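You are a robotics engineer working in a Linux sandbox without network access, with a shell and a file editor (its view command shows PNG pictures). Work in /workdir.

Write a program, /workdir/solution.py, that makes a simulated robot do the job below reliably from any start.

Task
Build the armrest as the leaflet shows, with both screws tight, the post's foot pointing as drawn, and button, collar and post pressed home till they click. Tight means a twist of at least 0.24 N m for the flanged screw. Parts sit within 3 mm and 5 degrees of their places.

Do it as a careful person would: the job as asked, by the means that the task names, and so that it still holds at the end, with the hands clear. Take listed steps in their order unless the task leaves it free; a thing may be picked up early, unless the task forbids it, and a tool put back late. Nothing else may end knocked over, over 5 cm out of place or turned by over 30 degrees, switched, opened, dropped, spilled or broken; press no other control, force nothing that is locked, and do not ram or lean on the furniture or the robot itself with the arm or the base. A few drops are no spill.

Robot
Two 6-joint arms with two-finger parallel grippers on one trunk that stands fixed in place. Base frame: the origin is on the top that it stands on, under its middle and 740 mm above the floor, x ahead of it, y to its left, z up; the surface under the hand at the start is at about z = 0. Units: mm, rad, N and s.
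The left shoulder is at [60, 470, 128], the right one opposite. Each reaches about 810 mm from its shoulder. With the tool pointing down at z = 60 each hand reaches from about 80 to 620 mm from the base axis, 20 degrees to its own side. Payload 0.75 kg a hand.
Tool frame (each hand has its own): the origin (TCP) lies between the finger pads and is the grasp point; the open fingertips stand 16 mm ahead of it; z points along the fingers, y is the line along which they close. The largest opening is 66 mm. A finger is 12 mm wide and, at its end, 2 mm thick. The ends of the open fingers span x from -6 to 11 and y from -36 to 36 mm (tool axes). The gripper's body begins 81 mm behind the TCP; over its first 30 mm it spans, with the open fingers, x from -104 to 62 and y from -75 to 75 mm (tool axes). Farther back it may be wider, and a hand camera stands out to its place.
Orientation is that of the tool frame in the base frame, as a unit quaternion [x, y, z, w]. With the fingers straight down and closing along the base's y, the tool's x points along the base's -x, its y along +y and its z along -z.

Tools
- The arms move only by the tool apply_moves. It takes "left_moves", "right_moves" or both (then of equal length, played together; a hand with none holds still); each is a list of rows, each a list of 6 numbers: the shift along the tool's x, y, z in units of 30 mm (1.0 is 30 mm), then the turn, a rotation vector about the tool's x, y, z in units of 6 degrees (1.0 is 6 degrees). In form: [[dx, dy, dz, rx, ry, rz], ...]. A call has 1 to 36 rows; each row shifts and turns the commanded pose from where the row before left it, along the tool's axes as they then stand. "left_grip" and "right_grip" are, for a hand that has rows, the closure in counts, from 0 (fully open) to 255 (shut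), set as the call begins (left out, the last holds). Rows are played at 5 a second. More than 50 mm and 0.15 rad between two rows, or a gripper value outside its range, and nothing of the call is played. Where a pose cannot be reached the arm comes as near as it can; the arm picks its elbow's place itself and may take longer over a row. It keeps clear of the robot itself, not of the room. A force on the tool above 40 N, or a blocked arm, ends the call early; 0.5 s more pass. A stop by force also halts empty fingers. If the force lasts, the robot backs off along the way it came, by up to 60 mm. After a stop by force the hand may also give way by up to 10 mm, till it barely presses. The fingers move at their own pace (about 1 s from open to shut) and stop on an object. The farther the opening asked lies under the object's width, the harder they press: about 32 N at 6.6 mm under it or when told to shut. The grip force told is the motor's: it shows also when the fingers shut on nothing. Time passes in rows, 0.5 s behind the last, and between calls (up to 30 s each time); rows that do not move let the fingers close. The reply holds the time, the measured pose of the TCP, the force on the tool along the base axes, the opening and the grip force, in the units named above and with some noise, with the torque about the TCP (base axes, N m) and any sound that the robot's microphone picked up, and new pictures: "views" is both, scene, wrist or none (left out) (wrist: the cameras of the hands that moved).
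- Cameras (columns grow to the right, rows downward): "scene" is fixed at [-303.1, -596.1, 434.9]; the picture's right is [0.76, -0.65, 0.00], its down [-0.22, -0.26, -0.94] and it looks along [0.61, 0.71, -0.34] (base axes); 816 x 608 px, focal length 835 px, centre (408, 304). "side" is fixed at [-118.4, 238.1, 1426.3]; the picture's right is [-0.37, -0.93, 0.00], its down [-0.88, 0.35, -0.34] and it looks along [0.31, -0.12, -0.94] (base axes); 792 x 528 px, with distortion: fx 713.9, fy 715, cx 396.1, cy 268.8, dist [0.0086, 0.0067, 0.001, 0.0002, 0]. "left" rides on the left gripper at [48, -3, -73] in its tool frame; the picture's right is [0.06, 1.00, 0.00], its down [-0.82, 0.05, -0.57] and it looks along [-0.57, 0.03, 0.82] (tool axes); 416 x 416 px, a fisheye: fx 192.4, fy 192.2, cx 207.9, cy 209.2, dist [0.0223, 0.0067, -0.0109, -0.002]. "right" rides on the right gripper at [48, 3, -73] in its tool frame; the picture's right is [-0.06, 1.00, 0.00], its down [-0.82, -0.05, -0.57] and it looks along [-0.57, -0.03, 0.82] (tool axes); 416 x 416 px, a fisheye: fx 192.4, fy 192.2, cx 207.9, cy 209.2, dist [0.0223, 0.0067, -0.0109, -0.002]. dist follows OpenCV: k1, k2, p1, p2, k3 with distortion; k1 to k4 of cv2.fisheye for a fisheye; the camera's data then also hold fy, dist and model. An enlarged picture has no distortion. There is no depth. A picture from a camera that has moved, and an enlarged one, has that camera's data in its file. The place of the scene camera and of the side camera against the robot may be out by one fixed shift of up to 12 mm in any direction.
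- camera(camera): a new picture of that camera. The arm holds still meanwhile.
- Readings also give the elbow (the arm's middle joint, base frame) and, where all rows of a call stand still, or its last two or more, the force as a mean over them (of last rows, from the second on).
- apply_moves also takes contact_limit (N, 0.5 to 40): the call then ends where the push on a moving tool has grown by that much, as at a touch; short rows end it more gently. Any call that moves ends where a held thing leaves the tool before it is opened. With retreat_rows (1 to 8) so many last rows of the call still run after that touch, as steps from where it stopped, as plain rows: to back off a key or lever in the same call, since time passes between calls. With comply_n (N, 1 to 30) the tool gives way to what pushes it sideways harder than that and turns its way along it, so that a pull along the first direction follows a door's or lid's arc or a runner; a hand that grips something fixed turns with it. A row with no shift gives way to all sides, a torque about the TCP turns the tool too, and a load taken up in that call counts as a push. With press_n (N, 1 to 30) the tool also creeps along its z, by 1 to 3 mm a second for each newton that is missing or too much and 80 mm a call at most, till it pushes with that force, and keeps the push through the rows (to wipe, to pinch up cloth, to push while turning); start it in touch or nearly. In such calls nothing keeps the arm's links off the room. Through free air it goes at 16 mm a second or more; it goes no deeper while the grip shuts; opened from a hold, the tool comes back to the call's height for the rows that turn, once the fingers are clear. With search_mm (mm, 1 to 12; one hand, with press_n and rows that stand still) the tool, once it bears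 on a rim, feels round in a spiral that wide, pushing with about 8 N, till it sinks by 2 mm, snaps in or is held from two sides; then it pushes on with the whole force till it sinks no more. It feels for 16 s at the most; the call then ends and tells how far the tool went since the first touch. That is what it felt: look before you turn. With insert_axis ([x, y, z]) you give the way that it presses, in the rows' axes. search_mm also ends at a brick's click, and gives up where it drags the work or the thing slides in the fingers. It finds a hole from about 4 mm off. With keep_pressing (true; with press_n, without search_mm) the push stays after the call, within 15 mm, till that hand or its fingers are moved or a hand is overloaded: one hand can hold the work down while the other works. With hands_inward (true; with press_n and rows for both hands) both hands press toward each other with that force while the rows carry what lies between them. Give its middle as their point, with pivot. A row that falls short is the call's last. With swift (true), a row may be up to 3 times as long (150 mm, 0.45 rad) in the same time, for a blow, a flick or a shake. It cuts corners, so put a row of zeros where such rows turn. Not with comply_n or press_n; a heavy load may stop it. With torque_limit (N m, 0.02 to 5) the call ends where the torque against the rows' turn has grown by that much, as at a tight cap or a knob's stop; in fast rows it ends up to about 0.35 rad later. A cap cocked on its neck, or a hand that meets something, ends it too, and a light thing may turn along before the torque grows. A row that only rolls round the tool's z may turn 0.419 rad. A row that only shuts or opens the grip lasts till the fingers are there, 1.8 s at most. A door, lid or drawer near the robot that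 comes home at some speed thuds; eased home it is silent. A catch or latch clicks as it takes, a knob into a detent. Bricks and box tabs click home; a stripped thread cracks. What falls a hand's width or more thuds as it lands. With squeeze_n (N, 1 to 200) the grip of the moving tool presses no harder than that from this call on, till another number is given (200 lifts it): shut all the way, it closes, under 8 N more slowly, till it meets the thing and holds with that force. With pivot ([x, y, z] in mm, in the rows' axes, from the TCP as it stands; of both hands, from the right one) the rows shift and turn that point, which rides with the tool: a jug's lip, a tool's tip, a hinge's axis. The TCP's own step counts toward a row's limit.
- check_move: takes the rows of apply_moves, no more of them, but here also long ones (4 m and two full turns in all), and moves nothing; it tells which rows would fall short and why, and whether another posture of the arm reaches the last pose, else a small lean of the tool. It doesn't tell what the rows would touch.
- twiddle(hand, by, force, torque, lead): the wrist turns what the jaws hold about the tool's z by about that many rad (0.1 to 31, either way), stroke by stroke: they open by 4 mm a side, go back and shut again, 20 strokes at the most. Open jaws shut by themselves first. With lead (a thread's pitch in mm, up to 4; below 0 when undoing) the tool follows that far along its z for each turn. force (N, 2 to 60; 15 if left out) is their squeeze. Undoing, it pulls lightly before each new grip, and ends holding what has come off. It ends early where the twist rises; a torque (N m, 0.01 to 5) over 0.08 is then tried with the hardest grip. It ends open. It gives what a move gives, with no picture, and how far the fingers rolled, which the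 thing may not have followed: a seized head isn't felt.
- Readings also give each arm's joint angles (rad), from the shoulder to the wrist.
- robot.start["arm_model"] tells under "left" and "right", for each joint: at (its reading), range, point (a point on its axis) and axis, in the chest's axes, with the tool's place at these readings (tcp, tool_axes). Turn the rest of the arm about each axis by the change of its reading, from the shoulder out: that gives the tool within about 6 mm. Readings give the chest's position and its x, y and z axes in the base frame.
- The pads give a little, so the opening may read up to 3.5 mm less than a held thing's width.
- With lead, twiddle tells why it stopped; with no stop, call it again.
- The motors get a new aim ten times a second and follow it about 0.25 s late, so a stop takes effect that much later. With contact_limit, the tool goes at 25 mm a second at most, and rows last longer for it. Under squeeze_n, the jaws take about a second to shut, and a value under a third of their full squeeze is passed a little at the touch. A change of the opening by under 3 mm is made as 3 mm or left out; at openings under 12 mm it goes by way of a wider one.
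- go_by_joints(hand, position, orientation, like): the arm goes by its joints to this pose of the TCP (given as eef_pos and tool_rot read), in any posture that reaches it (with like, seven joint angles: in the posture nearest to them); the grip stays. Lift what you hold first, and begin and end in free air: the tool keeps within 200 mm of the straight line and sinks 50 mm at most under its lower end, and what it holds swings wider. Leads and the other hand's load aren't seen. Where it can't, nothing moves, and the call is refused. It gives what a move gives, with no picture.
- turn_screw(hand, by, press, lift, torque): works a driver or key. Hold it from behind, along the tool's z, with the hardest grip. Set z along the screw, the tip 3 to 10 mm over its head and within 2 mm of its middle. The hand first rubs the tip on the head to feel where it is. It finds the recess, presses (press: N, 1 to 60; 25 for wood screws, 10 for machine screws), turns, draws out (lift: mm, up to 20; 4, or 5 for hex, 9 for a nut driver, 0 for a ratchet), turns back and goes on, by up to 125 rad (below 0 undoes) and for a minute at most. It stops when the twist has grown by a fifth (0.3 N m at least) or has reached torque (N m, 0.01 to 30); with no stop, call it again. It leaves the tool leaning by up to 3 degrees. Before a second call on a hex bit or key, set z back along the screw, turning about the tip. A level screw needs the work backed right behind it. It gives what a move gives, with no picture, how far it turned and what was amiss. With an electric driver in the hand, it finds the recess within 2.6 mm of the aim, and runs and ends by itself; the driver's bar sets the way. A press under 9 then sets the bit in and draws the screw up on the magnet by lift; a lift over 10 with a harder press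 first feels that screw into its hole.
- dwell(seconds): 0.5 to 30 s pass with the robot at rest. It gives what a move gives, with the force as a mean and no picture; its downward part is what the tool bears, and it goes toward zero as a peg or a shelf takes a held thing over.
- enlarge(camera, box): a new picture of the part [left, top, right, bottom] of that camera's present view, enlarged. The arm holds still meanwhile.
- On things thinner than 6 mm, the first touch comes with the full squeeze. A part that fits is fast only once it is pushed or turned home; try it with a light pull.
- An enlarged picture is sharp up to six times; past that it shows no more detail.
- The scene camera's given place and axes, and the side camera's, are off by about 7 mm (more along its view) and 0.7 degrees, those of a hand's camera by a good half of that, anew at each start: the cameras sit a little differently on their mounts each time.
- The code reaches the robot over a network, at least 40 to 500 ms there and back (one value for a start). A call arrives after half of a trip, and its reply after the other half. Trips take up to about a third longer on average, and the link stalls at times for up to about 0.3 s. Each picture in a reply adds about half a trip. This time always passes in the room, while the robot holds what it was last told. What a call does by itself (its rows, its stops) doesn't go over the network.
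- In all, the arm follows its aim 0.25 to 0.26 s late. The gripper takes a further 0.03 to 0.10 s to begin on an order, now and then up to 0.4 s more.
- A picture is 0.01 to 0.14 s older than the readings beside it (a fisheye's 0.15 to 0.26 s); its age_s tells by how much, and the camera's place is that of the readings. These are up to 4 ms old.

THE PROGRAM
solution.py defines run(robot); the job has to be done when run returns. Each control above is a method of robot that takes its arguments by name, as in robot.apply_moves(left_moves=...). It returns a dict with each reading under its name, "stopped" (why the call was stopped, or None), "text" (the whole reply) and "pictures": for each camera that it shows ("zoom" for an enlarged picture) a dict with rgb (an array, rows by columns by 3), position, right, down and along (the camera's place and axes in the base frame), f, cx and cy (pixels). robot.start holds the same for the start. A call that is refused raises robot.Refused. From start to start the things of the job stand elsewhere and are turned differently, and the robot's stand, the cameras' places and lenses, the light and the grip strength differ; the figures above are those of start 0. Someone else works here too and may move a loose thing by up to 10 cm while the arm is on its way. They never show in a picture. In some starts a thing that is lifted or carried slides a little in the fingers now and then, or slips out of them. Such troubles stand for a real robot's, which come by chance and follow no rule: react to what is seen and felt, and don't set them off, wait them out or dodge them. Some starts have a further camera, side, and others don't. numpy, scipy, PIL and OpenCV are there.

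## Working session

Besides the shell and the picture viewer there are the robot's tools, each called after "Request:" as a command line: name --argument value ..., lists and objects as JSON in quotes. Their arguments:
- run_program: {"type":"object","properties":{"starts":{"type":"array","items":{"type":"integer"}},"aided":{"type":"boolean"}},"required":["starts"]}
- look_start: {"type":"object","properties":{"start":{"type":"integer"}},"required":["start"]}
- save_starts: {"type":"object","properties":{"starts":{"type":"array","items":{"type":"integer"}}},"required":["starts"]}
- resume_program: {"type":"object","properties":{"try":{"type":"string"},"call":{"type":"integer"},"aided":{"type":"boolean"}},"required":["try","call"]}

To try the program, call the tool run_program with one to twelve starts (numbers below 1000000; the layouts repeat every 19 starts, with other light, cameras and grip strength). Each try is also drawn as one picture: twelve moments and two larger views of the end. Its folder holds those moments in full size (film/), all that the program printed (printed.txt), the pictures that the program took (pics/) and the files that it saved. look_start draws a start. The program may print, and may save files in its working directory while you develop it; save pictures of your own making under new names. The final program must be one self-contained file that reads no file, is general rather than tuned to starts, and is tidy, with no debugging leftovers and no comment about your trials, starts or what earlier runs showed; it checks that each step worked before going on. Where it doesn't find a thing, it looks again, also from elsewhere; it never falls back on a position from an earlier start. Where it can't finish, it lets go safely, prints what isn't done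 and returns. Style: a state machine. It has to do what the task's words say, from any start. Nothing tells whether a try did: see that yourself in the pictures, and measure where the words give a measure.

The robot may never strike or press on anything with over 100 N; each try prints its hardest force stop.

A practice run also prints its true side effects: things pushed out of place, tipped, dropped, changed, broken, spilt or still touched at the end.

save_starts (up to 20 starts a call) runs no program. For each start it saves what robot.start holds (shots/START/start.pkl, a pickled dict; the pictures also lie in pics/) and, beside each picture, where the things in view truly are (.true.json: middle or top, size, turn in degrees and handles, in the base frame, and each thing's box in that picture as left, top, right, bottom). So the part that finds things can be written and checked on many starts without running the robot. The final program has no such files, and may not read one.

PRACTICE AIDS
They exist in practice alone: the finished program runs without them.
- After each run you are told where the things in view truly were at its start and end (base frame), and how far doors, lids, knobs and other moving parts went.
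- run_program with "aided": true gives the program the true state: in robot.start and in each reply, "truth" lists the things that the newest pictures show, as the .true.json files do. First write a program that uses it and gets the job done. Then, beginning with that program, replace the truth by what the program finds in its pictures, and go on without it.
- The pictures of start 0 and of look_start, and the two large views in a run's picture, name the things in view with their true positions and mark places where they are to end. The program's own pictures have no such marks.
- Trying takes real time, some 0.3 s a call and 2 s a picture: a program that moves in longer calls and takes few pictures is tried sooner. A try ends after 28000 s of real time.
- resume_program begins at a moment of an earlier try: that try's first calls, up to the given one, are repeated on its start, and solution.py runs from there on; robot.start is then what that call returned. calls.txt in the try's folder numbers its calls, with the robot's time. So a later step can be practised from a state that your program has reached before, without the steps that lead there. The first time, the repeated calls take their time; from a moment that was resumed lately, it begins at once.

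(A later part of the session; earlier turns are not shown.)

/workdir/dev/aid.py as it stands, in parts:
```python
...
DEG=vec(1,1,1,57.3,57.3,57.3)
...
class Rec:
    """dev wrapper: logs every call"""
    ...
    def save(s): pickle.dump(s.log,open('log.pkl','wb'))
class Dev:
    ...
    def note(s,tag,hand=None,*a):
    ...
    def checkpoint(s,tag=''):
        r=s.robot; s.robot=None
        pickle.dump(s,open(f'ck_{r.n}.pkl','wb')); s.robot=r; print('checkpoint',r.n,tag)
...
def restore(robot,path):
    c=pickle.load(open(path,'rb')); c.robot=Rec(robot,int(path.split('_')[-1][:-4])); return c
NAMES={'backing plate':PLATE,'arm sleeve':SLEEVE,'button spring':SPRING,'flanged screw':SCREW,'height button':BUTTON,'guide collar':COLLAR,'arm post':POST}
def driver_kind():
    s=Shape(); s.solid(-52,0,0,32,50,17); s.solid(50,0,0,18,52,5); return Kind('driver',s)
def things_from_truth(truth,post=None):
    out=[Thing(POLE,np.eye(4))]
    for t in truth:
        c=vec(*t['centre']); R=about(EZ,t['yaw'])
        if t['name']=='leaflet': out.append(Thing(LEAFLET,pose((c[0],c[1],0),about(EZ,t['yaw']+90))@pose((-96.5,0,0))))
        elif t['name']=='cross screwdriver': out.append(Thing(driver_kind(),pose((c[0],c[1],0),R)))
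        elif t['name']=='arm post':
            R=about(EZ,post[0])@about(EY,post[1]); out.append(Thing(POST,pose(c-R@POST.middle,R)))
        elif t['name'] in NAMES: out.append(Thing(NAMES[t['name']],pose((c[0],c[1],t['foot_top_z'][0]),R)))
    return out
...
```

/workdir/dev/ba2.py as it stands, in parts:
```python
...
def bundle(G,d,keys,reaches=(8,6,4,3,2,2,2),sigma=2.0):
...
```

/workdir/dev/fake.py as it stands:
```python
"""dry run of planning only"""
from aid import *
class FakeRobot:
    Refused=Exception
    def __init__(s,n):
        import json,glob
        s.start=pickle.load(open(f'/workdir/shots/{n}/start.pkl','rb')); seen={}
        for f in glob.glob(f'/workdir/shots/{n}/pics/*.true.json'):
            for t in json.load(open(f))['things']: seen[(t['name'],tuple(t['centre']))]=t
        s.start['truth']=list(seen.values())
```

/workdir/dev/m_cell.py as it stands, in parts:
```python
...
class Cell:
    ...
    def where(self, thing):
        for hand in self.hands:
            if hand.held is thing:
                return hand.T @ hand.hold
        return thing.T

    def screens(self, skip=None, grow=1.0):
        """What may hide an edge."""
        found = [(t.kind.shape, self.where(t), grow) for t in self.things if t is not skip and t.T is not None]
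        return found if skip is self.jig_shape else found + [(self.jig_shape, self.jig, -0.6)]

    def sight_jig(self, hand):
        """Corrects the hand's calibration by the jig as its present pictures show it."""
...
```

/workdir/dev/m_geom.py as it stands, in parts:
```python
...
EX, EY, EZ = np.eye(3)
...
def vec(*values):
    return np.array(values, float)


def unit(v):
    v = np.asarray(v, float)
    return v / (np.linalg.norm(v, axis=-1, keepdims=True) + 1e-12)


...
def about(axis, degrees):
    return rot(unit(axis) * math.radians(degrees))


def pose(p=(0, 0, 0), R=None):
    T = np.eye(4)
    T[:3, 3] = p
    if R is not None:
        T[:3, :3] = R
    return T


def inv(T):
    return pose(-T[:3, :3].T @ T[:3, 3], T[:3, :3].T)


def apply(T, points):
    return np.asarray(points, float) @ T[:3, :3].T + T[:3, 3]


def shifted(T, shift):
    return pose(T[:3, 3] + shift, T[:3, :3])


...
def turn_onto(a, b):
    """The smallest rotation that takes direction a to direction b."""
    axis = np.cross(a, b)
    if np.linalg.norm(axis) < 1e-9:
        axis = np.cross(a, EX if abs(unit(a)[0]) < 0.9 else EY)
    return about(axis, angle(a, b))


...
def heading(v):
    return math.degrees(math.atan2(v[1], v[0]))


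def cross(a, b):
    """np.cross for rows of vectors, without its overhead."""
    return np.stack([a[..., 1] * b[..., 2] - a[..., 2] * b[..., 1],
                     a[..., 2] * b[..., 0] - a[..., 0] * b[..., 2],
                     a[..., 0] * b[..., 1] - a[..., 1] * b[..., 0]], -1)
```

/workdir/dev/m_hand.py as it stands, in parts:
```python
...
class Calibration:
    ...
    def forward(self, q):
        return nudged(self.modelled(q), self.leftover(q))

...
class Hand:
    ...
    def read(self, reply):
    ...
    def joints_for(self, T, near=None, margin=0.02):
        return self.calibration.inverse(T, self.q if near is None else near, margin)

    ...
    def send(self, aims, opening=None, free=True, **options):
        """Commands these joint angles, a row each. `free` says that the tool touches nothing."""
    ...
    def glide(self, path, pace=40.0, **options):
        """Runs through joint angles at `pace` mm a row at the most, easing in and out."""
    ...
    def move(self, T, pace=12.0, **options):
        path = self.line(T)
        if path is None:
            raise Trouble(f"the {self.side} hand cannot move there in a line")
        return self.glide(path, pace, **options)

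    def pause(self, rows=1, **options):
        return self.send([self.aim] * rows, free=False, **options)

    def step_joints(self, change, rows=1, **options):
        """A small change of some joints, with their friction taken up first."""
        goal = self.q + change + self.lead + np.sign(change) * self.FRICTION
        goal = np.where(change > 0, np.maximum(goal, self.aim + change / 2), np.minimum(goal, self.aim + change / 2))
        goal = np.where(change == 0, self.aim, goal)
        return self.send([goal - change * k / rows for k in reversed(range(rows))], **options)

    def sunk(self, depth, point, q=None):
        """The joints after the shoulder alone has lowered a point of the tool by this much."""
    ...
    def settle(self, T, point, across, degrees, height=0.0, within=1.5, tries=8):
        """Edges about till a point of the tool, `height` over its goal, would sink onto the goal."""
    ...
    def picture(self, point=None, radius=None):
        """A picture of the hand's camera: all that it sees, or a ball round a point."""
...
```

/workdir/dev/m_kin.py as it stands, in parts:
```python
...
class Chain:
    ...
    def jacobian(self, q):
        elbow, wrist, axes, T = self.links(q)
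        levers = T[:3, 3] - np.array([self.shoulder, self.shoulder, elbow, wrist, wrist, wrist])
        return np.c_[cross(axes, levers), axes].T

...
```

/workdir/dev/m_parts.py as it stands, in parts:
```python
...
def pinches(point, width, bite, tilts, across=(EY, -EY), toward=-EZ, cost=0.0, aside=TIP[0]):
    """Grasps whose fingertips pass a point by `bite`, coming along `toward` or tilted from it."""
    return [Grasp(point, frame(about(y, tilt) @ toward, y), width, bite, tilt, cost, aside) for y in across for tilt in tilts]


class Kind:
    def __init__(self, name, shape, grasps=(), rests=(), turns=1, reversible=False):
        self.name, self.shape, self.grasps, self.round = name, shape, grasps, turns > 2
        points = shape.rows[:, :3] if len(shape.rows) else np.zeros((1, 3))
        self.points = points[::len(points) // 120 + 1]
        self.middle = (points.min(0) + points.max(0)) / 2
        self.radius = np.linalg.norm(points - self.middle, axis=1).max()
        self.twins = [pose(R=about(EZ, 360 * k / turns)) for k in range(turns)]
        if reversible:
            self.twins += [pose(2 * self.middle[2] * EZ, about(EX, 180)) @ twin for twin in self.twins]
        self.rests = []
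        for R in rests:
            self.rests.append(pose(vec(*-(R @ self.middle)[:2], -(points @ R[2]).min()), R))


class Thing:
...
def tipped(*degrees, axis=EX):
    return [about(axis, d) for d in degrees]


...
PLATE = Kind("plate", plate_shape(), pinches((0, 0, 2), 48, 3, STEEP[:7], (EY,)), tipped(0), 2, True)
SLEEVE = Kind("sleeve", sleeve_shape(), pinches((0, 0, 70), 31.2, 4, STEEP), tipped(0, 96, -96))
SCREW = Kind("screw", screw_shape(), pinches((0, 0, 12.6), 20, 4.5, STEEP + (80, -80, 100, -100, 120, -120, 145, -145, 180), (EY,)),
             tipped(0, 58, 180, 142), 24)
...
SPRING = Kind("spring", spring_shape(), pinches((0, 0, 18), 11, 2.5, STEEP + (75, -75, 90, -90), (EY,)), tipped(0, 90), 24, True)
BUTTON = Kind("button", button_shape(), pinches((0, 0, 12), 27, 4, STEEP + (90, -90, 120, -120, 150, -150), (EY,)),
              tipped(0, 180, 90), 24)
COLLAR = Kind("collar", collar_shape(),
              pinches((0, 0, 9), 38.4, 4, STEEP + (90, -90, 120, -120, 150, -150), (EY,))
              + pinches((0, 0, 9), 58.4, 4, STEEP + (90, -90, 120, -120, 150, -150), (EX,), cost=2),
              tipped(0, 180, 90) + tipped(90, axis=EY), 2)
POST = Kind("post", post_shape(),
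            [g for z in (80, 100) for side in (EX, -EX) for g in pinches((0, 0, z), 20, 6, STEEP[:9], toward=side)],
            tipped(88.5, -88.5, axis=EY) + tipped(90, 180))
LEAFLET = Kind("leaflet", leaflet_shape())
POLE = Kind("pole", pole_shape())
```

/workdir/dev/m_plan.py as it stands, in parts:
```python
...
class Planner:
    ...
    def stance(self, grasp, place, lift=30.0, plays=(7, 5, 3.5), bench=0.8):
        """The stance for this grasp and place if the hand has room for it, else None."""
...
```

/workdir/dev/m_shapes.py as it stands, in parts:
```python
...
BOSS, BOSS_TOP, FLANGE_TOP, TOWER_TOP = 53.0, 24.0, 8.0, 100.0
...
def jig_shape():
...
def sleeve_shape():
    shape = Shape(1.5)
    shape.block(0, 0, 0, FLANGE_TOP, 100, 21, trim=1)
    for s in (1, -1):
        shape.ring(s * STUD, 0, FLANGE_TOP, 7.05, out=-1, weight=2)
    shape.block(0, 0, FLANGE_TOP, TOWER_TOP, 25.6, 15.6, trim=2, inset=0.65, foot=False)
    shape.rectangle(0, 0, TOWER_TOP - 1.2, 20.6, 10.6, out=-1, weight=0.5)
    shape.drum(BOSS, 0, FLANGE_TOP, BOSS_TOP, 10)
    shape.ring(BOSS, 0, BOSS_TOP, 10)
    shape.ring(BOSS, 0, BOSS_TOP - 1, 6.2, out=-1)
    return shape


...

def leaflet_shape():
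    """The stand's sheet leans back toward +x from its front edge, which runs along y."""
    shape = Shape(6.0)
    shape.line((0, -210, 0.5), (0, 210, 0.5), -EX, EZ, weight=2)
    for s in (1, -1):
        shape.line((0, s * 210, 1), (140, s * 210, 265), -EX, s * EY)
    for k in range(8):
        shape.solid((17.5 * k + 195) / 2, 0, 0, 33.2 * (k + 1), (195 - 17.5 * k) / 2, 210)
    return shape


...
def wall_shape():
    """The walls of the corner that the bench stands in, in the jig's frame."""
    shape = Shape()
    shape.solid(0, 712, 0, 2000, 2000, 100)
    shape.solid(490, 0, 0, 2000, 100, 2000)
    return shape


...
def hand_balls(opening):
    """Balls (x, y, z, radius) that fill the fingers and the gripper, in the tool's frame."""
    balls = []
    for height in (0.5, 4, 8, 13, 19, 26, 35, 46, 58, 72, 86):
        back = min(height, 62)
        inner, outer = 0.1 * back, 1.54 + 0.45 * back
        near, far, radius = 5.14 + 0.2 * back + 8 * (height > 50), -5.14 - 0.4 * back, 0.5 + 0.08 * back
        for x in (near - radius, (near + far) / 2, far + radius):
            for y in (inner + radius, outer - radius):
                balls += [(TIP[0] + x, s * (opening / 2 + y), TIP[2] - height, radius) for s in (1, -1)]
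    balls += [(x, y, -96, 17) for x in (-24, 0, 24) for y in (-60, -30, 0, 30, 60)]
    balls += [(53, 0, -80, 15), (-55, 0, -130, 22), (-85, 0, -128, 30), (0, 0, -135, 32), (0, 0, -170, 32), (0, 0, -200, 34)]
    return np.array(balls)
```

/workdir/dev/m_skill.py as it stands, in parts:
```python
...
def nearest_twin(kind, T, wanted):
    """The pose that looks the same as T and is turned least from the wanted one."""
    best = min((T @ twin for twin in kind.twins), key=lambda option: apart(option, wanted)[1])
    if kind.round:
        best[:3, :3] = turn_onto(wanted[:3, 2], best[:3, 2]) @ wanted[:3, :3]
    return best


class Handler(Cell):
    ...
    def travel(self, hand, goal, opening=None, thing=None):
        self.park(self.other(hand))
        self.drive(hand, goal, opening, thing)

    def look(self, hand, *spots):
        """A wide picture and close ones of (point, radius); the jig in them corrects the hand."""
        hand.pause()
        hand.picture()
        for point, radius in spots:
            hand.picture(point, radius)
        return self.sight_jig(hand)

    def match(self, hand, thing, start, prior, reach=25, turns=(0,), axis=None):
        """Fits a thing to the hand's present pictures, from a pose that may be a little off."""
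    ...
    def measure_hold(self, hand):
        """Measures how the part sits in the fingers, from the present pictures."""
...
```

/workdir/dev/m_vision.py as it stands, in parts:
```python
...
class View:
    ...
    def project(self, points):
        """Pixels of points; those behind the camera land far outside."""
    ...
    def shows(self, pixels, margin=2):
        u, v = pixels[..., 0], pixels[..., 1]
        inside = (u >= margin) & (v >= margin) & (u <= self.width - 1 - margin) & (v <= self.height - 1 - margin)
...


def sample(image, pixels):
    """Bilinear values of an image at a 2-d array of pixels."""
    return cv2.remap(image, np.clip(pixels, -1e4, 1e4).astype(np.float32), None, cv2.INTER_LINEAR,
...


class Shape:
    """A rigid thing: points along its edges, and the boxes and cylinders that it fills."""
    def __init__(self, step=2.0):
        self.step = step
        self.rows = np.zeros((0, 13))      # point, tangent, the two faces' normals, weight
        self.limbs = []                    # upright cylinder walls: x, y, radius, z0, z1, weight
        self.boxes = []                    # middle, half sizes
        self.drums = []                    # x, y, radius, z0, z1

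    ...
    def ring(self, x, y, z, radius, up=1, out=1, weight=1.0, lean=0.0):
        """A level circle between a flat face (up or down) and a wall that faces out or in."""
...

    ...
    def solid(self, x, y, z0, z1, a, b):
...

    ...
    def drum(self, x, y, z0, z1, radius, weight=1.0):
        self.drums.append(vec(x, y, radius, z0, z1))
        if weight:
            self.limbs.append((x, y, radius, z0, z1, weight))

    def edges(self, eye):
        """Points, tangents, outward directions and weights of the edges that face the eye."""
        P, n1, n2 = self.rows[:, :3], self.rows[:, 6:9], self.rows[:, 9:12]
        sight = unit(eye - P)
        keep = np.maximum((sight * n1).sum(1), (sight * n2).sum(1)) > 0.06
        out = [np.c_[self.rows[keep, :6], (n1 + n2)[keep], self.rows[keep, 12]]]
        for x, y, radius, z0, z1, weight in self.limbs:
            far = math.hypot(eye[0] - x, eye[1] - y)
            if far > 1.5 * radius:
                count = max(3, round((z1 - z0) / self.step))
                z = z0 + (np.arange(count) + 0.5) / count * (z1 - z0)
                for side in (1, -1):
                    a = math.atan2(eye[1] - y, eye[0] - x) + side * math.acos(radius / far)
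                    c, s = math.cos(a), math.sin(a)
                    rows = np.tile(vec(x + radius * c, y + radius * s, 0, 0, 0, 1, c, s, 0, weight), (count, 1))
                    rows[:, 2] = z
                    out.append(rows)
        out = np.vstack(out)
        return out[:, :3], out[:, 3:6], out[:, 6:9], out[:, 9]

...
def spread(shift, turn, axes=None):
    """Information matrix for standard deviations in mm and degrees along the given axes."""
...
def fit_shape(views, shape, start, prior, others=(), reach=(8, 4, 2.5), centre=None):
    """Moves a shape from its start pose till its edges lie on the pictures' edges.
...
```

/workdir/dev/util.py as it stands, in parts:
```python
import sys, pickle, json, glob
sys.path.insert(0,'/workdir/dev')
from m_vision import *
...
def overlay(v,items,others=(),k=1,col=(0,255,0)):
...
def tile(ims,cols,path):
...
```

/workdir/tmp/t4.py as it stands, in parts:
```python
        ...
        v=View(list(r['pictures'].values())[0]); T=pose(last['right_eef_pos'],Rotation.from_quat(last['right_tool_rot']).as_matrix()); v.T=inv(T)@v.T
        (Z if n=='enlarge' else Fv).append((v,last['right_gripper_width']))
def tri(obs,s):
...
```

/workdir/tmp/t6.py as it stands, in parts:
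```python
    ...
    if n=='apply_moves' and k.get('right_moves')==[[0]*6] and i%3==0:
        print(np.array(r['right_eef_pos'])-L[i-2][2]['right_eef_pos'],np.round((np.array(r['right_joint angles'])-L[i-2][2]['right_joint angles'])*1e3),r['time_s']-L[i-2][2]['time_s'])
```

View /workdir/tmp/a.png

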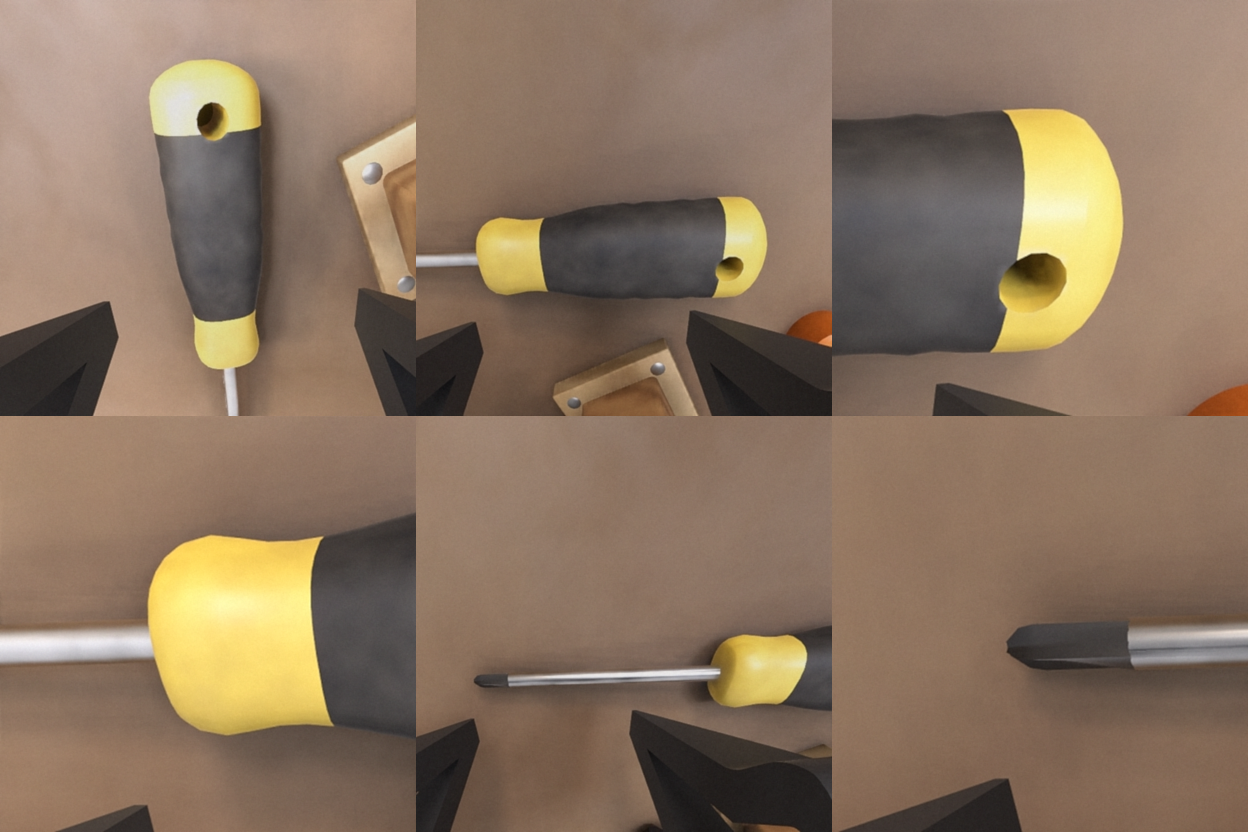

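```bash
cd /workdir; python - <<'E'
import re
s=open('dev/m_vision.py').read()
s=s.replace("""        self.limbs = []                    # upright cylinder walls: x, y, radius, z0, z1, weight
""","""        self.limbs = []                    # upright round walls: x, y, z0, z1, both radii, weight
""")
s=s.replace("""            self.limbs.append((x, y, radius, z0, z1, weight))
""","""            self.limbs.append((x, y, z0, z1, radius, radius, weight))

    def lathe(self, profile, weight=1.0):
        \"\"\"A body turned about z, given by heights and radii.\"\"\"
        for (z0, r0), (z1, r1) in zip(profile, profile[1:]):
            self.drums.append(vec(0, 0, min(r0, r1), z0, z1))
            self.limbs.append((0, 0, z0, z1, r0, r1, weight))
""")
old=s[s.index("        for x, y, radius, z0, z1, weight in self.limbs:"):s.index("        out = np.vstack(out)")]
new='''        for x, y, z0, z1, r0, r1, weight in self.limbs:
            slope = (r1 - r0) / (z1 - z0)
            cosine = (r0 + slope * (eye[2] - z0)) / (math.hypot(eye[0] - x, eye[1] - y) + 1e-9)
            if abs(cosine) < 0.75:
                count = max(2, round(math.hypot(z1 - z0, r1 - r0) / self.step))
                along = (np.arange(count)[:, None] + 0.5) / count * (z1 - z0)
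                for side in (1, -1):
                    a = math.atan2(eye[1] - y, eye[0] - x) + side * math.acos(cosine)
                    c, s = math.cos(a), math.sin(a)
                    rows = np.tile(vec(x + r0 * c, y + r0 * s, z0, slope * c, slope * s, 1, c, s, -slope, weight), (count, 1))
                    rows[:, :3] += along * rows[:, 3:6]
                    out.append(rows)
'''
s=s.replace(old,new)
open('dev/m_vision.py','w').write(s)
E
cat > tmp/t30.py <<'E'
import sys; sys.path.insert(0,'/workdir/dev')
from aid import *
from util import *
out=pickle.load(open('/workdir/runs/024_start0/views.pkl','rb'))
D=pose((435,-284,15),about(EZ,-24))
ims=[]
for V in out:
  for v in V[1:2]:
    xs=np.arange(-115,115,.2); 
    e=apply(inv(D),v.T[:3,3]); side=unit(np.cross(EX,e))
    ys=np.arange(-25,25,.2)
    P=xs[None,:,None]*EX+ys[:,None,None]*side
    u=v.project(apply(D,P)); im=sample(v.rgb,u); im[~v.shows(u)]=0
    for x in range(-110,115,10): c=int((x+115)*5); im[::3,c]=(255,0,0); cv2.putText(im,str(x),(c-12,10),0,.35,(255,255,255))
    for y in range(-20,25,5): im[int((y+25)*5),::4]=(0,255,255) if y else (0,255,0)
    ims.append(im)
tile(ims,1,'/workdir/tmp/a.png')
E
python tmp/t30.py
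```

```text
(no output)
```

View /workdir/tmp/a.png

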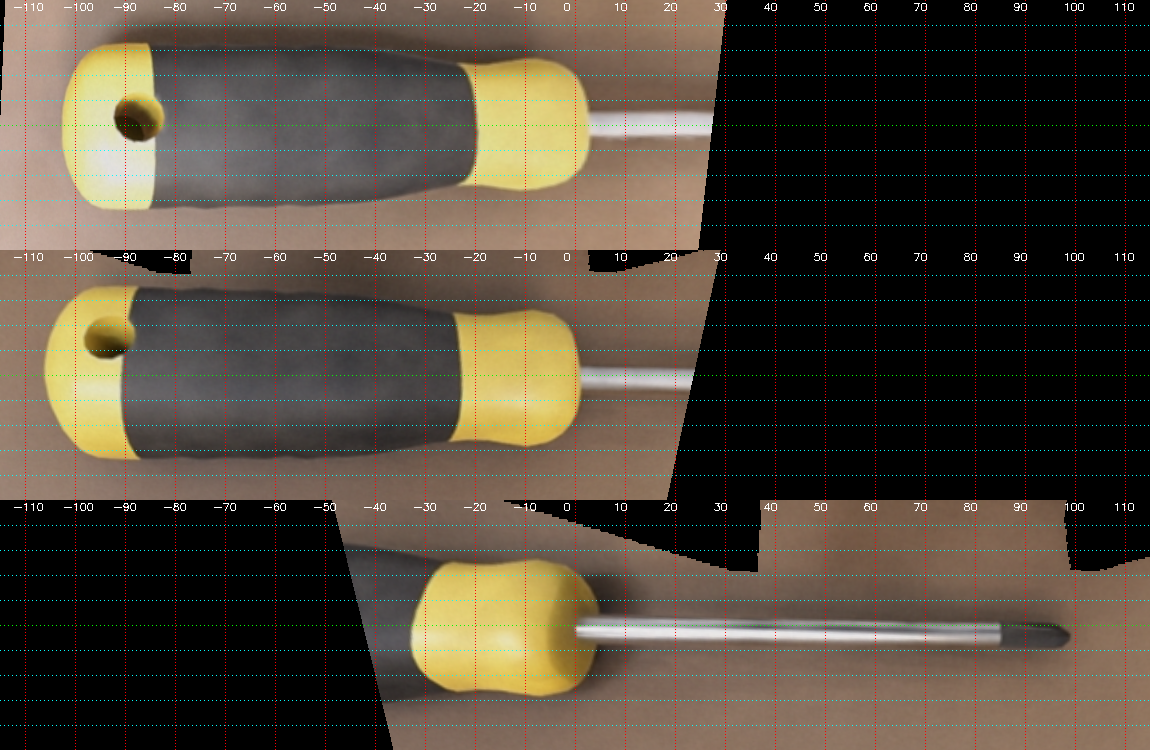

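```bash
cd /workdir; cat > tmp/t31.py <<'E'
import sys; sys.path.insert(0,'/workdir/dev')
from ba2 import *
out=pickle.load(open('/workdir/runs/024_start0/views.pkl','rb'))
Z=[103,106,110,119,125,140,150,170,192,197,201,203.3]
R0=[10.5,12.2,13,12.2,12.8,15.3,16.2,16.5,16.8,15.6,11.5,6]
def drv(d):
    s=Shape(1.5); s.lathe([(d['t0'],0.4),(d['t1'],d['rs']),(d['sl'],d['rs'])])
    s.lathe([(d['sl'],d['rb'])]+[(z,d['r%d'%z]) for z in Z]+[(d['L'],0.5)])
    s.ring(0,0,d['c1'],d['r125'],up=0); s.ring(0,0,d['c2'],d['r192'],up=0); s.ring(0,0,d['c0'],d['rs'],up=0)
    return s
d=dict(t0=0,t1=3.5,rs=2.5,sl=100,rb=5,L=204.3,c1=124,c2=187,c0=13.5,**{'r%d'%z:r for z,r in zip(Z,R0)})
D=pose((435,-284,15.5),about(EZ,-24))@pose((100,0,0),about(EY,-90))
G=[]
for V in out:
    T=fit_shape(V[1:],drv(d),D,spread((3,3,1),(1,1,2)),(),(14,8,4)).T
    G.append([V[1:],drv,T,spread((3,3,1),(1,1,2)),D,[]])
bundle(G,d,[k for k in d if k not in('sl',)])
for g in G: print(gap(g[2],D)*DEG)
tile([overlay(v,[(drv(d),g[2])]) for g in G for v in g[0]],3,'tmp/a.png')
E
python tmp/t31.py; grep -h -A12 screwdriver shots/0/pics/*scene.true.json | tr -d ' \n' | head -c 600
```

```text
med 0.419 {'t0': '2.81±0.67', 't1': '5.35±0.67', 'rs': '2.07±0.02', 'rb': '4.94±0.52', 'L': '203.63±1.01', 'c1': '124.63±0.17', 'c2': '185.24±0.18', 'c0': '16.93±0.53', 'r103': '11.18±0.25', 'r106': '12.91±0.11', 'r110': '13.55±0.08', 'r119': '12.34±0.07', 'r125': '12.64±0.07', 'r140': '15.36±0.10', 'r150': '16.25±0.11', 'r170': '16.68±0.07', 'r192': '17.07±0.08', 'r197': '16.29±0.19', 'r201': '11.80±0.41', 'r203': '5.33±0.91'}
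[ 0.85  0.52 -0.45 -0.6  -1.36  0.41]
[-1.03 -1.76 -0.18  0.05  0.1  -0.7 ]
[ 0.79 -2.22 -1.04 -0.   -0.   -0.76]
{"time_s":0.0,"things":[{"name":"backingplate","centre":[335.0,240.0,24.0],"size":[204.0,48.0,4.0],"yaw":0.0,"tilt":0,"foot_top_z":[22.0,26.0],"box":[276,313,423,364]},{"name":"armsleeve","centre":[313.0,434.0,50.0],"size":[200.0,42.0,100.0],"yaw":164.0,"tilt":0,"foot_top_z":[0.0,100.0],"box":[187,248,329,335]},{"name":"buttonspring","centre":[269.0,114.0,13.0],"size":[11.0,11.0,26.0],"yaw":-168.0,"tilt":0,"foot_top_z":[0.0,26.0],"box":[369,378,379,402]},{"name":"flangedscrew","centre":[470.0,62.0,9.0],"size":[20.0,20.0,17.0],"yaw":33.0,"tilt":0,"foot_top_z":[0.0,17.0],"box":[516,353,532,367]}
```

View /workdir/tmp/a.png

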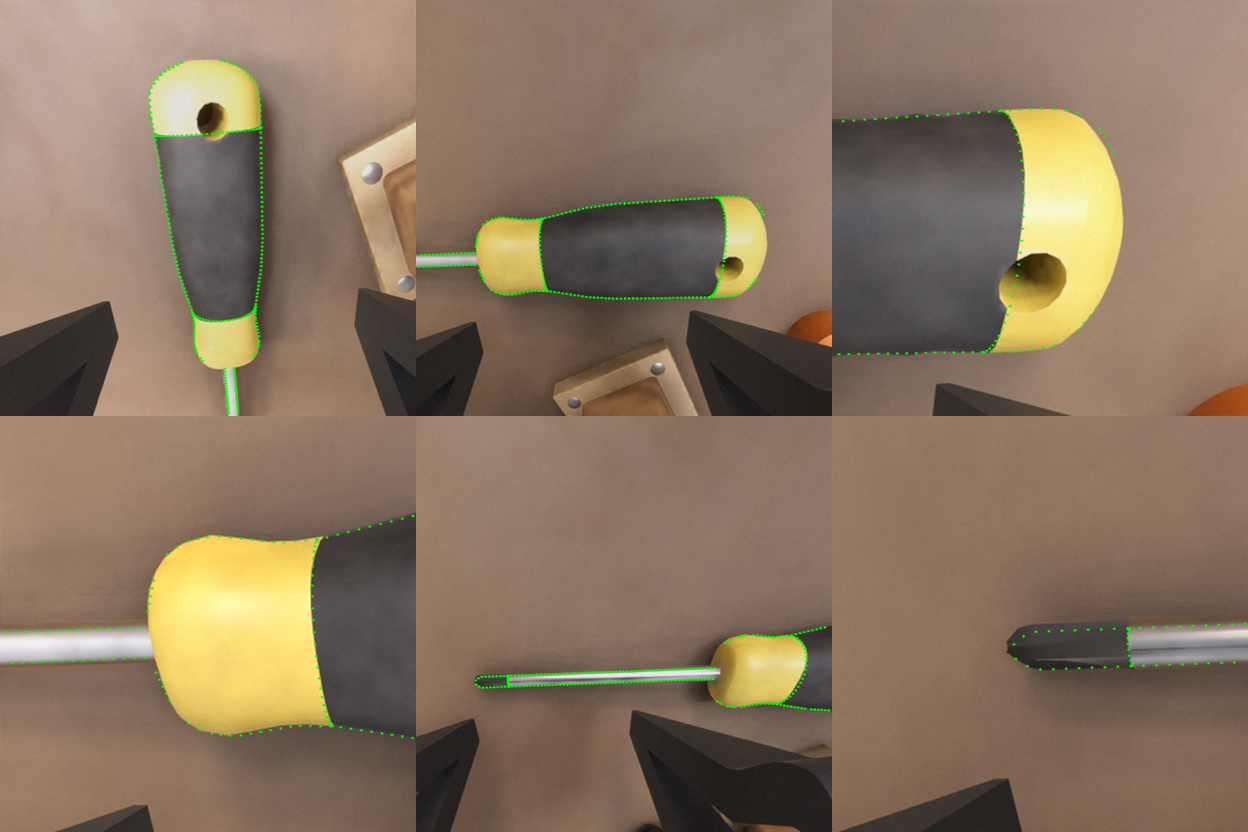

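```bash
cd /workdir; python - <<'E'
s=open('dev/m_shapes.py').read()
s=s.replace('''def leaflet_shape():''','''def driver_shape():
    """The screwdriver stands on its tip."""
    shape = Shape(1.5)
    shape.lathe([(0, 0.4), (3, 2.45), (14, 2.45)], weight=2)
    shape.lathe([(14, 2.45), (99, 2.45)], weight=0.4)
    shape.lathe([(99, 5), (102, 11.1), (105, 12.9), (109, 13.5), (118, 12.3), (124, 12.6), (139, 15.3), (149, 16.2),
                 (169, 16.7), (191, 17), (196, 16.2), (200, 11.8), (203, 4)])
    for z, radius in ((14, 2.45), (123.6, 12.6), (184.2, 16.9)):
        shape.ring(0, 0, z, radius, up=0)
    return shape


def leaflet_shape():''')
s=s.replace("""    balls += [(x, y, -96, 17) for x in (-24, 0, 24) for y in (-60, -30, 0, 30, 60)]
""","""    balls += [(x, y, -85, 12) for x in (-14, 0, 14) for y in (-63, -42, -21, 0, 21, 42, 63)]
    balls += [(x, y, -98, 17) for x in (-24, 24) for y in (-58, -29, 0, 29, 58)]
""")
s=s.replace("""    shape.drum(BOSS, 0, FLANGE_TOP, BOSS_TOP, 10)
    shape.ring(BOSS, 0, BOSS_TOP, 10)
    shape.ring(BOSS, 0, BOSS_TOP - 1, 6.2, out=-1)
""","""    shape.drum(BOSS, 0, FLANGE_TOP, BOSS_TOP, 9.3)
    shape.ring(BOSS, 0, BOSS_TOP - 0.3, 9.2)
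    shape.ring(BOSS, 0, BOSS_TOP - 1, 6.35, out=-1)
""")
open('dev/m_shapes.py','w').write(s)
s=open('dev/m_parts.py').read()
s=s.replace('''LEAFLET = Kind(''','''DRIVER = Kind("screwdriver", driver_shape(), pinches((0, 0, 174), 33.4, 9, (0,), (EY,), toward=-EX), tipped(-90, axis=EY), 24)
LEAFLET = Kind(''')
s=s.replace('''        points = shape.rows[:, :3] if len(shape.rows) else np.zeros((1, 3))
''','''        rims = [(x + r * c, y + r * s, z) for x, y, z0, z1, r0, r1, _ in shape.limbs for z, r in ((z0, r0), (z1, r1))
                for c, s in ((1, 0), (0, 1), (-1, 0), (0, -1))]
        points = np.r_[shape.rows[:, :3], np.reshape(rims, (-1, 3)), np.zeros((not len(shape.rows), 3))]
''').replace("np.zeros((not len(shape.rows), 3))","np.zeros((int(not len(shape.rows)), 3))")
open('dev/m_parts.py','w').write(s)
s=open('dev/aid.py').read()
s=s.replace("""def driver_kind():
    s=Shape(); s.solid(-52,0,0,32,50,17); s.solid(50,0,0,18,52,5); return Kind('driver',s)
""","""def driver_pose(t): return pose((*t['centre'][:2],15.5),about(EZ,t['yaw']))@pose((100.5,0,0),about(EY,-90))
KINDS={k.name:k for k in (PLATE,SLEEVE,SCREW,SPRING,BUTTON,COLLAR,POST,DRIVER,LEAFLET,POLE)}
""").replace("Thing(driver_kind(),pose((c[0],c[1],0),R))","Thing(DRIVER,driver_pose(t))")
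s=s.replace("""c.robot=Rec(robot,int(path.split('_')[-1][:-4])); return c""","""c.robot=Rec(robot,int(path.split('_')[-1][:-4]))
    c.jig_shape,c.wall_shape=jig_shape(),wall_shape()
    for t in c.things:
        if t.kind.name=='driver': t.kind=DRIVER; t.T=pose(t.T[:3,3]+15.5*EZ,t.T[:3,:3])@pose((100.5,0,0),about(EY,-90))
        t.kind=KINDS.get(t.kind.name,t.kind)
    return c""")
open('dev/aid.py','w').write(s)
E
cat > tmp/t32.py <<'E'
import sys; sys.path.insert(0,'/workdir/dev')
from aid import *
from fake import *
c=restore(FakeRobot(0),'/workdir/runs/024_start0/ck_289.pkl')
for t in c.things: print(t.kind.name,t.T[:3,3],t.fitted)
h=c.hands[1]; print(h.q,h.lead,c.jig[:3,3],len(h.calibration.sightings))
stud=apply(c.jig,(0,-85,54)); g=DRIVER.grasps[0]
hd=heading(stud-h.chain.shoulder); print(stud,hd)
for stud in (stud,vec(395,70,54),vec(395,170,54),vec(295,-100,54)):
  hd=heading(stud-h.chain.shoulder); print(stud,hd,np.linalg.norm((stud-h.chain.shoulder)[:2]))
  for phi in (60,45,30,15,0,-30):
    T=pose(stud,about(EZ,hd+phi+180))@g.tool
    print(phi,T[:3,2],h.joints_for(T,vec(1,0,1.5,0,-.7,0)))
E
python tmp/t32.py
```

```text
pole [0. 0. 0.] False
plate [345.  35.  38.] False
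sleeve [345.  35.  42.] False
spring [269. 114.   0.] False
screw [470.  62.   0.] False
screw [346.78 -49.42  43.  ] False
button [ 323. -183.    0.] False
collar [ 120. -142.    0.] False
post [ 496.62 -196.47   21.95] False
screwdriver [ 526.81 -324.88   15.5 ] False
leaflet [532.5  75.    0. ] False
[0.93 0.61 1.11 0.07 1.49 0.08] [ 0.   -0.01 -0.    0.    0.01  0.02] [345.  35.   0.] 8
[345. -50.  54.] 55.84030545433057
[345. -50.  54.] 55.84030545433057 507.56772947065895
60 [-0.44  0.9   0.  ] [ 0.51  0.47  1.61 -1.46 -1.43 -2.03]
45 [-0.19  0.98  0.  ] [ 0.54  0.32  1.85 -1.28 -1.2  -2.15]
30 [0.07 1.   0.  ] [ 0.62  0.19  2.04 -1.01 -0.97 -2.33]
15 [0.33 0.94 0.  ] [ 0.74  0.1   2.17 -0.6  -0.76 -2.6 ]
0 [0.56 0.83 0.  ] None
-30 [0.9  0.44 0.  ] [ 1.22  0.17  2.08  1.08 -0.92  2.47]
[395.  70.  54.] 58.18576130218771 635.4722653271344
60 [-0.47  0.88  0.  ] [ 0.65  0.9   0.81 -1.47 -1.33 -1.67]
45 [-0.23  0.97  0.  ] [ 0.68  0.68  1.23 -1.33 -1.06 -1.9 ]
30 [0.03 1.   0.  ] [ 0.75  0.53  1.49 -1.08 -0.81 -2.13]
15 [0.29 0.96 0.  ] [ 0.84  0.44  1.64 -0.66 -0.58 -2.47]
0 [0.53 0.85 0.  ] None
-30 [0.88 0.47 0.  ] [ 1.19  0.51  1.52  1.17 -0.76  2.27]
[395. 170.  54.] 62.37075333053431 722.374556584048
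60 [-0.54  0.84  0.  ] None
45 [-0.3   0.95  0.  ] None
30 [-0.04  1.    0.  ] [ 0.86  0.84  0.92 -1.29 -0.69 -1.8 ]
15 [0.22 0.98 0.  ] [ 0.94  0.72  1.15 -0.88 -0.42 -2.2 ]
0 [0.46 0.89 0.  ] [ 1.04  0.68  1.23 -0.02 -0.27 -3.01]
-30 [0.84 0.54 0.  ] [ 1.23  0.82  0.97  1.39 -0.65  1.95]
[ 295. -100.   54.] 57.578935237493056 438.32065887886233
60 [-0.46  0.89  0.  ] [ 0.47  0.29  1.89 -1.5  -1.5  -2.14]
45 [-0.22  0.98  0.  ] [ 0.49  0.15  2.11 -1.31 -1.28 -2.23]
30 [0.04 1.   0.  ] [ 0.57  0.02  2.29 -1.05 -1.05 -2.37]
15 [0.3  0.95 0.  ] [ 0.71 -0.09  2.42 -0.64 -0.83 -2.6 ]
0 [0.54 0.84 0.  ] [ 0.93 -0.14  2.47 -0.02 -0.7  -3.03]
-30 [0.89 0.46 0.  ] [ 1.31 -0.01  2.33  1.11 -1.    2.5 ]
```

```bash
cd /workdir
cat > solution.py <<'E'
import sys; sys.path.insert(0,'/workdir/dev')
from aid import *
def run(robot):
    c=restore(robot,'/workdir/runs/024_start0/ck_289.pkl'); b=c.robot; h=c.hands[1]
    try:
        d=[t for t in c.things if t.kind is DRIVER][0]; g=DRIVER.grasps[0]
        sc=[t for t in c.things if t.kind is SCREW][1]; sc.T=pose(apply(c.jig,(0,-85,38.4)))
        st=Planner(c,h,d).stance(g,d.T); print(st.q,st.opening)
        c.travel(h,st.backed,st.opening,d)
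        c.look(h,(apply(d.T,(0,0,140)),80))
        f=c.match(h,d,d.T,spread((6,6,1.5),(1.5,1.5,5)),30); c.note('inspect',h,d,f)
        d.T=pose(f.p,turn_onto(d.T[:3,2],f.T[:3,2])@d.T[:3,:3]); T=d.T@g.tool
        h.move(T,6); h.settle(T,TIP,1.0,1.5,within=1.0)
        hold=inv(h.T)@d.T
        h.pause(opening=0); h.pause(); print('closed',h.opening,h.squeeze)
        h.held,h.hold=d,shifted(hold,-apply(hold,g.point)[1]*EY)
        h.move(shifted(h.T,60*EZ),8); c.checkpoint('lifted')
        c.look(h,(apply(c.where(d),(0,0,110)),110)); c.measure_hold(h)
        stud=apply(c.jig,(0,-85,55)); hd=heading(stud-h.chain.shoulder)
        place=pose(stud+30*EZ,about(EZ,hd+85+180))
        q=h.joints_for(nearest_twin(DRIVER,place@g.tool@h.hold,place@g.tool@h.hold)@inv(h.hold),vec(1,0,1.5,-1,-.7,-2))
        q=h.joints_for(place@g.tool,vec(1,0,1.5,-1,-.7,-2)); print('goal',q,h.q)
        up=h.joints_for(shifted(h.T,200*EZ)); h.glide(list(np.linspace(h.q,up,8)[1:]),30)
        q2=h.joints_for(shifted(place@g.tool,vec(-40,-60,60)),q); print('via',q2,h.q)
        for a in np.linspace(h.q,q2,8): print(a,apply(h.calibration.forward(a)@h.hold,(0,0,0)))
        h.glide(list(np.linspace(h.q,q2,30)[1:]),28); print('at',h.q,h.lead*1e3)
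        h.move(place@g.tool,8); print('at',h.q,h.lead*1e3)
        print(c.look(h,(stud,100),(stud+15*EZ,25)).share); c.measure_hold(h)
        c.checkpoint('over')
        b.camera(camera='scene')
    finally: b.save()
E
```

```text
(no output)
```

Request:
resume_program --try "024_start0" --call 289 --aided true

```text
start 0: the program ran to its end; ended at 418 s after 26 calls; force stops 0; side effects: ar driver is still touched; picture: runs/025_start0/film.png
truly, at the start (base frame, mm): backing plate middle [335.0, 240.0, 24.0], turned 0.0 degrees; arm sleeve middle [313.0, 434.0, 50.0], turned 164.0 degrees; button spring middle [269.0, 114.0, 13.0], turned -168.0 degrees; flanged screw middle [470.0, 62.0, 9.0], turned 33.0 degrees; flanged screw middle [369.0, -191.0, 9.0], turned -156.0 degrees; height button middle [323.0, -183.0, 11.0], turned -7.0 degrees; guide collar middle [120.0, -142.0, 9.0], turned 159.0 degrees; arm post middle [483.0, -111.0, 24.0], turned 1.0 degrees; arm pad middle [345.0, 35.0, 31.0], turned -90.0 degrees; cross screwdriver middle [435.0, -284.0, 15.0], turned -24.0 degrees; leaflet middle [629.0, 75.0, 133.0], turned -90.0 degrees
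truly, at the end (base frame, mm): backing plate middle [346.0, 36.0, 40.0], turned -90.0 degrees; arm sleeve middle [346.0, 36.0, 92.0], turned -90.0 degrees; button spring middle [269.0, 114.0, 13.0], turned -168.0 degrees; flanged screw middle [470.0, 62.0, 9.0], turned 33.0 degrees; flanged screw middle [346.0, -49.0, 47.0], turned -177.0 degrees; height button middle [323.0, -183.0, 11.0], turned -7.0 degrees; guide collar middle [120.0, -142.0, 9.0], turned 159.0 degrees; arm post middle [483.0, -111.0, 24.0], turned 1.0 degrees; cross screwdriver middle [344.0, -49.0, 187.0], turned -176.0 degrees; arm pad middle [346.0, 36.0, 31.0], turned -90.0 degrees; leaflet middle [629.0, 75.0, 133.0], turned -90.0 degrees; insulating tape middle [635.0, 515.0, 10.0], turned -90.0 degrees
[0.56 0.29 1.91 0.07 1.01 1.05] 47
293 389s inspect r screwdriver share 0.91 n 622 rms 0.46 moved [ 0.19  0.72 -3.38 -0.18 -0.4   0.46] p [ 527.   -324.15   12.12] #19
closed 31.5 32.3
checkpoint 304 lifted
307 405s hold r screwdriver share 0.86 n 476 rms 0.45 moved [ 0.14  0.08 -2.47  0.6   1.39 -0.16] p [ 526.59 -324.86   66.87] #20
goal None [0.56 0.19 1.84 0.06 1.17 1.04]
via [0.47 0.44 1.33 1.56 2.02 1.41] [0.55 0.09 1.3  0.06 1.82 1.03]
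[0.55 0.09 1.3  0.06 1.82 1.03] [ 525.38 -331.13  264.36]
[0.54 0.14 1.3  0.28 1.85 1.08] [ 497.99 -300.04  211.36]
[0.53 0.19 1.31 0.49 1.88 1.14] [ 464.31 -266.91  169.51]
[0.52 0.24 1.31 0.71 1.91 1.19] [ 427.14 -232.67  140.12]
[0.51 0.29 1.32 0.92 1.93 1.25] [ 389.52 -198.41  123.73]
[0.5  0.34 1.32 1.13 1.96 1.3 ] [ 354.41 -165.33  120.03]
[0.49 0.39 1.33 1.35 1.99 1.35] [ 324.55 -134.72  127.92]
[0.47 0.44 1.33 1.56 2.02 1.41] [ 302.17 -107.89  145.59]
at [0.48 0.44 1.3  1.55 2.07 1.46] [  8.53 -24.12  20.84  -8.98 -25.72  11.16]
at [0.55 0.74 0.99 1.58 1.96 1.46] [  2.1  -31.07  40.59 -11.53 -29.99 -12.41]
0.8097082008021022
314 417s hold r screwdriver share 0.66 n 165 rms 0.42 moved [-2.27  2.23  0.92  0.66  1.12 -0.02] p [337.6  -45.7   87.75] #21
checkpoint 314 over
```

```bash
cd /workdir; ls runs/025_start0 runs/025_start0/pics | head -60; python - <<'E'
from PIL import Image
import glob
a=Image.open('runs/025_start0/n021_hold.png'); b=Image.open(sorted(glob.glob('runs/025_start0/pics/*scene.png'))[-1]); c=Image.open('runs/025_start0/n020_hold.png').resize((430,215))
M=Image.new('RGB',(1248,416+608)); M.paste(a,(0,0)); M.paste(b,(0,416)); M.paste(c,(816,416)); M.save('tmp/a.png')
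E
```

```text
runs/025_start0:
calls.txt
ck_304.pkl
ck_314.pkl
film
film.png
log.pkl
n019_inspect.png
n020_hold.png
n021_hold.png
pics
printed.txt
solution.py

runs/025_start0/pics:
341_right.json
341_right.png
342_zoom.json
342_zoom.png
356_right.json
356_right.png
357_zoom.json
357_zoom.png
362_right.json
362_right.png
363_zoom.json
363_zoom.png
364_zoom.json
364_zoom.png
365_scene.json
365_scene.png
```

View /workdir/tmp/a.png

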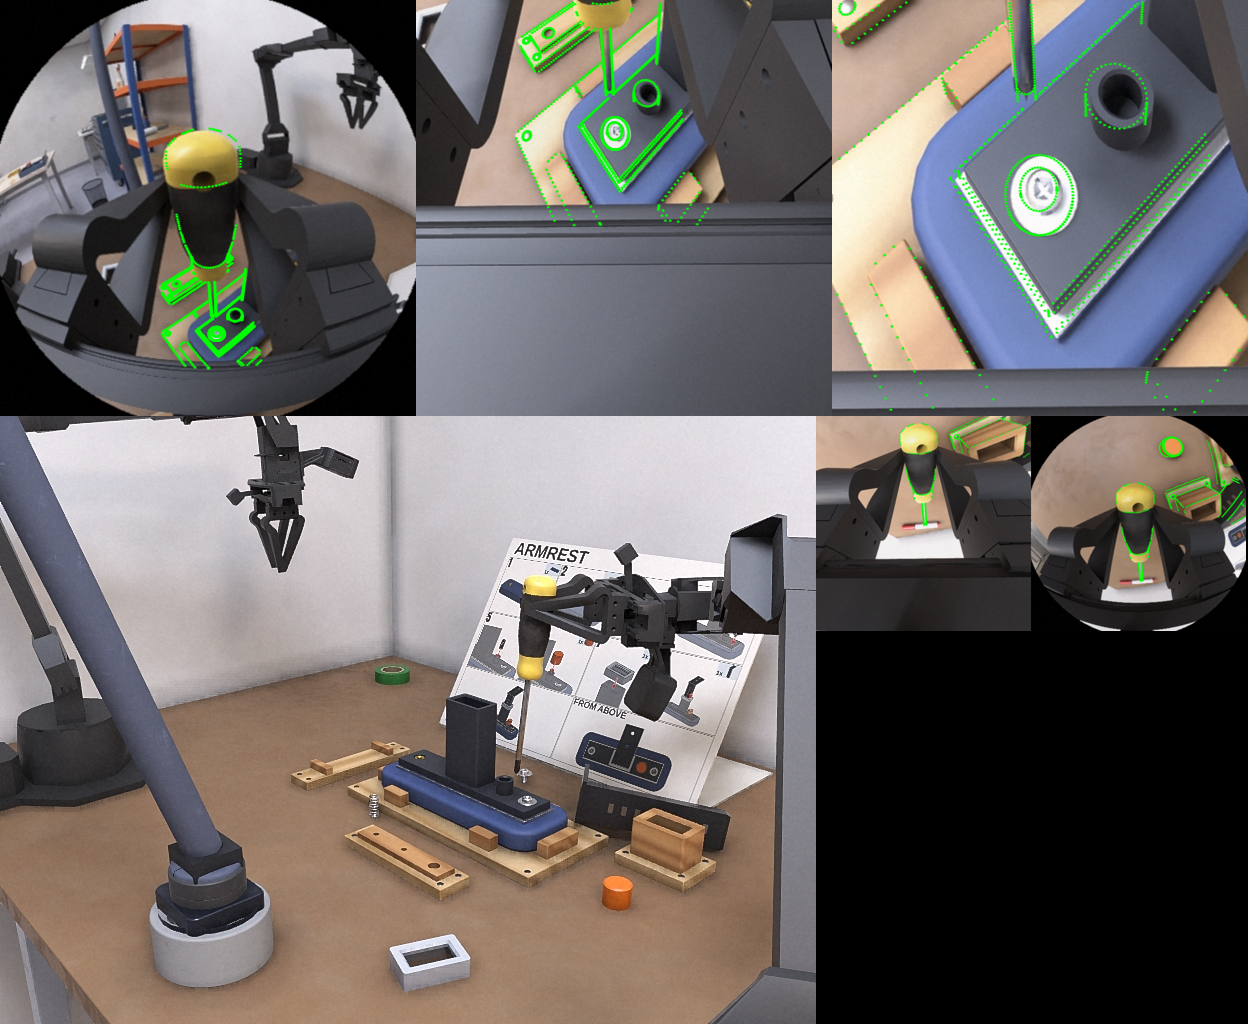

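```bash
cd /workdir; cat > solution.py <<'E'
import sys; sys.path.insert(0,'/workdir/dev')
from aid import *
K=vec(43,265,227,10.4,37,10.4)
def run(robot):
    c=restore(robot,'/workdir/runs/025_start0/ck_314.pkl'); b=c.robot; h=c.hands[1]
    d=h.held; sc=[t for t in c.things if t.kind is SCREW][1]
    def rep(tag):
        r=b.last; tip=h.hold[:3,3]; W=np.r_[vec(*r['right_force'])/1e3,r['right_wrist_torque']]
        t=[x for x in r['truth'] if x['name']=='flanged screw' and x['centre'][2]>30]
        print(b.n,'%.0f'%b.time,tag,'tip',apply(h.T,tip),'e',((h.aim-h.q)*1e3).round(),'tau',h.chain.jacobian(h.q).T@W,'F',r['right_force'],r['right_wrist_torque'],r['right_gripper_width'],[x['yaw'] for x in t])
    def see(tag):
        h.pause(); h.picture(); h.picture(apply(sc.T,(0,0,18)),14); c.sight_jig(h)
        f=c.match(h,sc,sc.T,spread((3,3,.3),(.3,.3,1)),40); sc.T=f.T
        T=h.T; V=[h.views[0],h.views[-1]]; S=T@h.hold
        lever=np.eye(6); lever[:3,3:]=cross(np.eye(3),S[:3,2]*174).T
        prior=lever.T@spread((1.5,.5,1.5),(1.5,1.5,1.5),T[:3,:3])@lever
        g=fit_shape(V,DRIVER.shape,S,prior,c.screens(d),(14,8,4,2.5)); c.note(tag,h,d,g); h.hold=inv(T)@g.T
        print(' screw',f.p,round(f.share,2),'axis',g.T[:3,2]*57.3)
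    try:
        rep('start'); T=h.chain.forward(h.q)
        b.go_by_joints(hand='right',position=T[:3,3].tolist(),orientation=Rotation.from_matrix(T[:3,:3]).as_quat().tolist(),like=list(b.last['right_joint angles']) if 'right_joint angles' in b.last else None)
        h.aim=h.q.copy(); h.lead=np.zeros(6); h.read(b.last); rep('sync'); h.pause(); rep('sync')
        goal=lambda z: nearest_twin(DRIVER,pose(apply(sc.T,(0,0,z))),h.T@h.hold)@inv(h.hold)
        h.move(goal(27),5); rep('hover'); see('a')
        print(h.settle(goal(14),h.hold[:3,3],.7,2,height=7)); rep('settled'); see('b')
        print(h.settle(goal(14),h.hold[:3,3],.7,2,height=7)); rep('settled')
        c.checkpoint()
        for k in range(5):
            h.step_joints(h.sunk(2.2,h.hold[:3,3])-h.q,free=False); rep('low')
        see('c'); c.checkpoint()
        base=h.aim.copy()
        def push(q,F):
            J=h.chain.jacobian(q); lever=h.chain.forward(q)[:3,:3]@h.hold[:3,3]
            return (J[:3]+cross(J[3:].T,lever).T).T@vec(0,0,-F)/1e3/K
        for F in (2,4,7):
            h.send([base+push(h.q,F)],free=False); rep('F%d'%F)
        see('d'); c.checkpoint()
    finally: b.save()
E
```

```text
(no output)
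```

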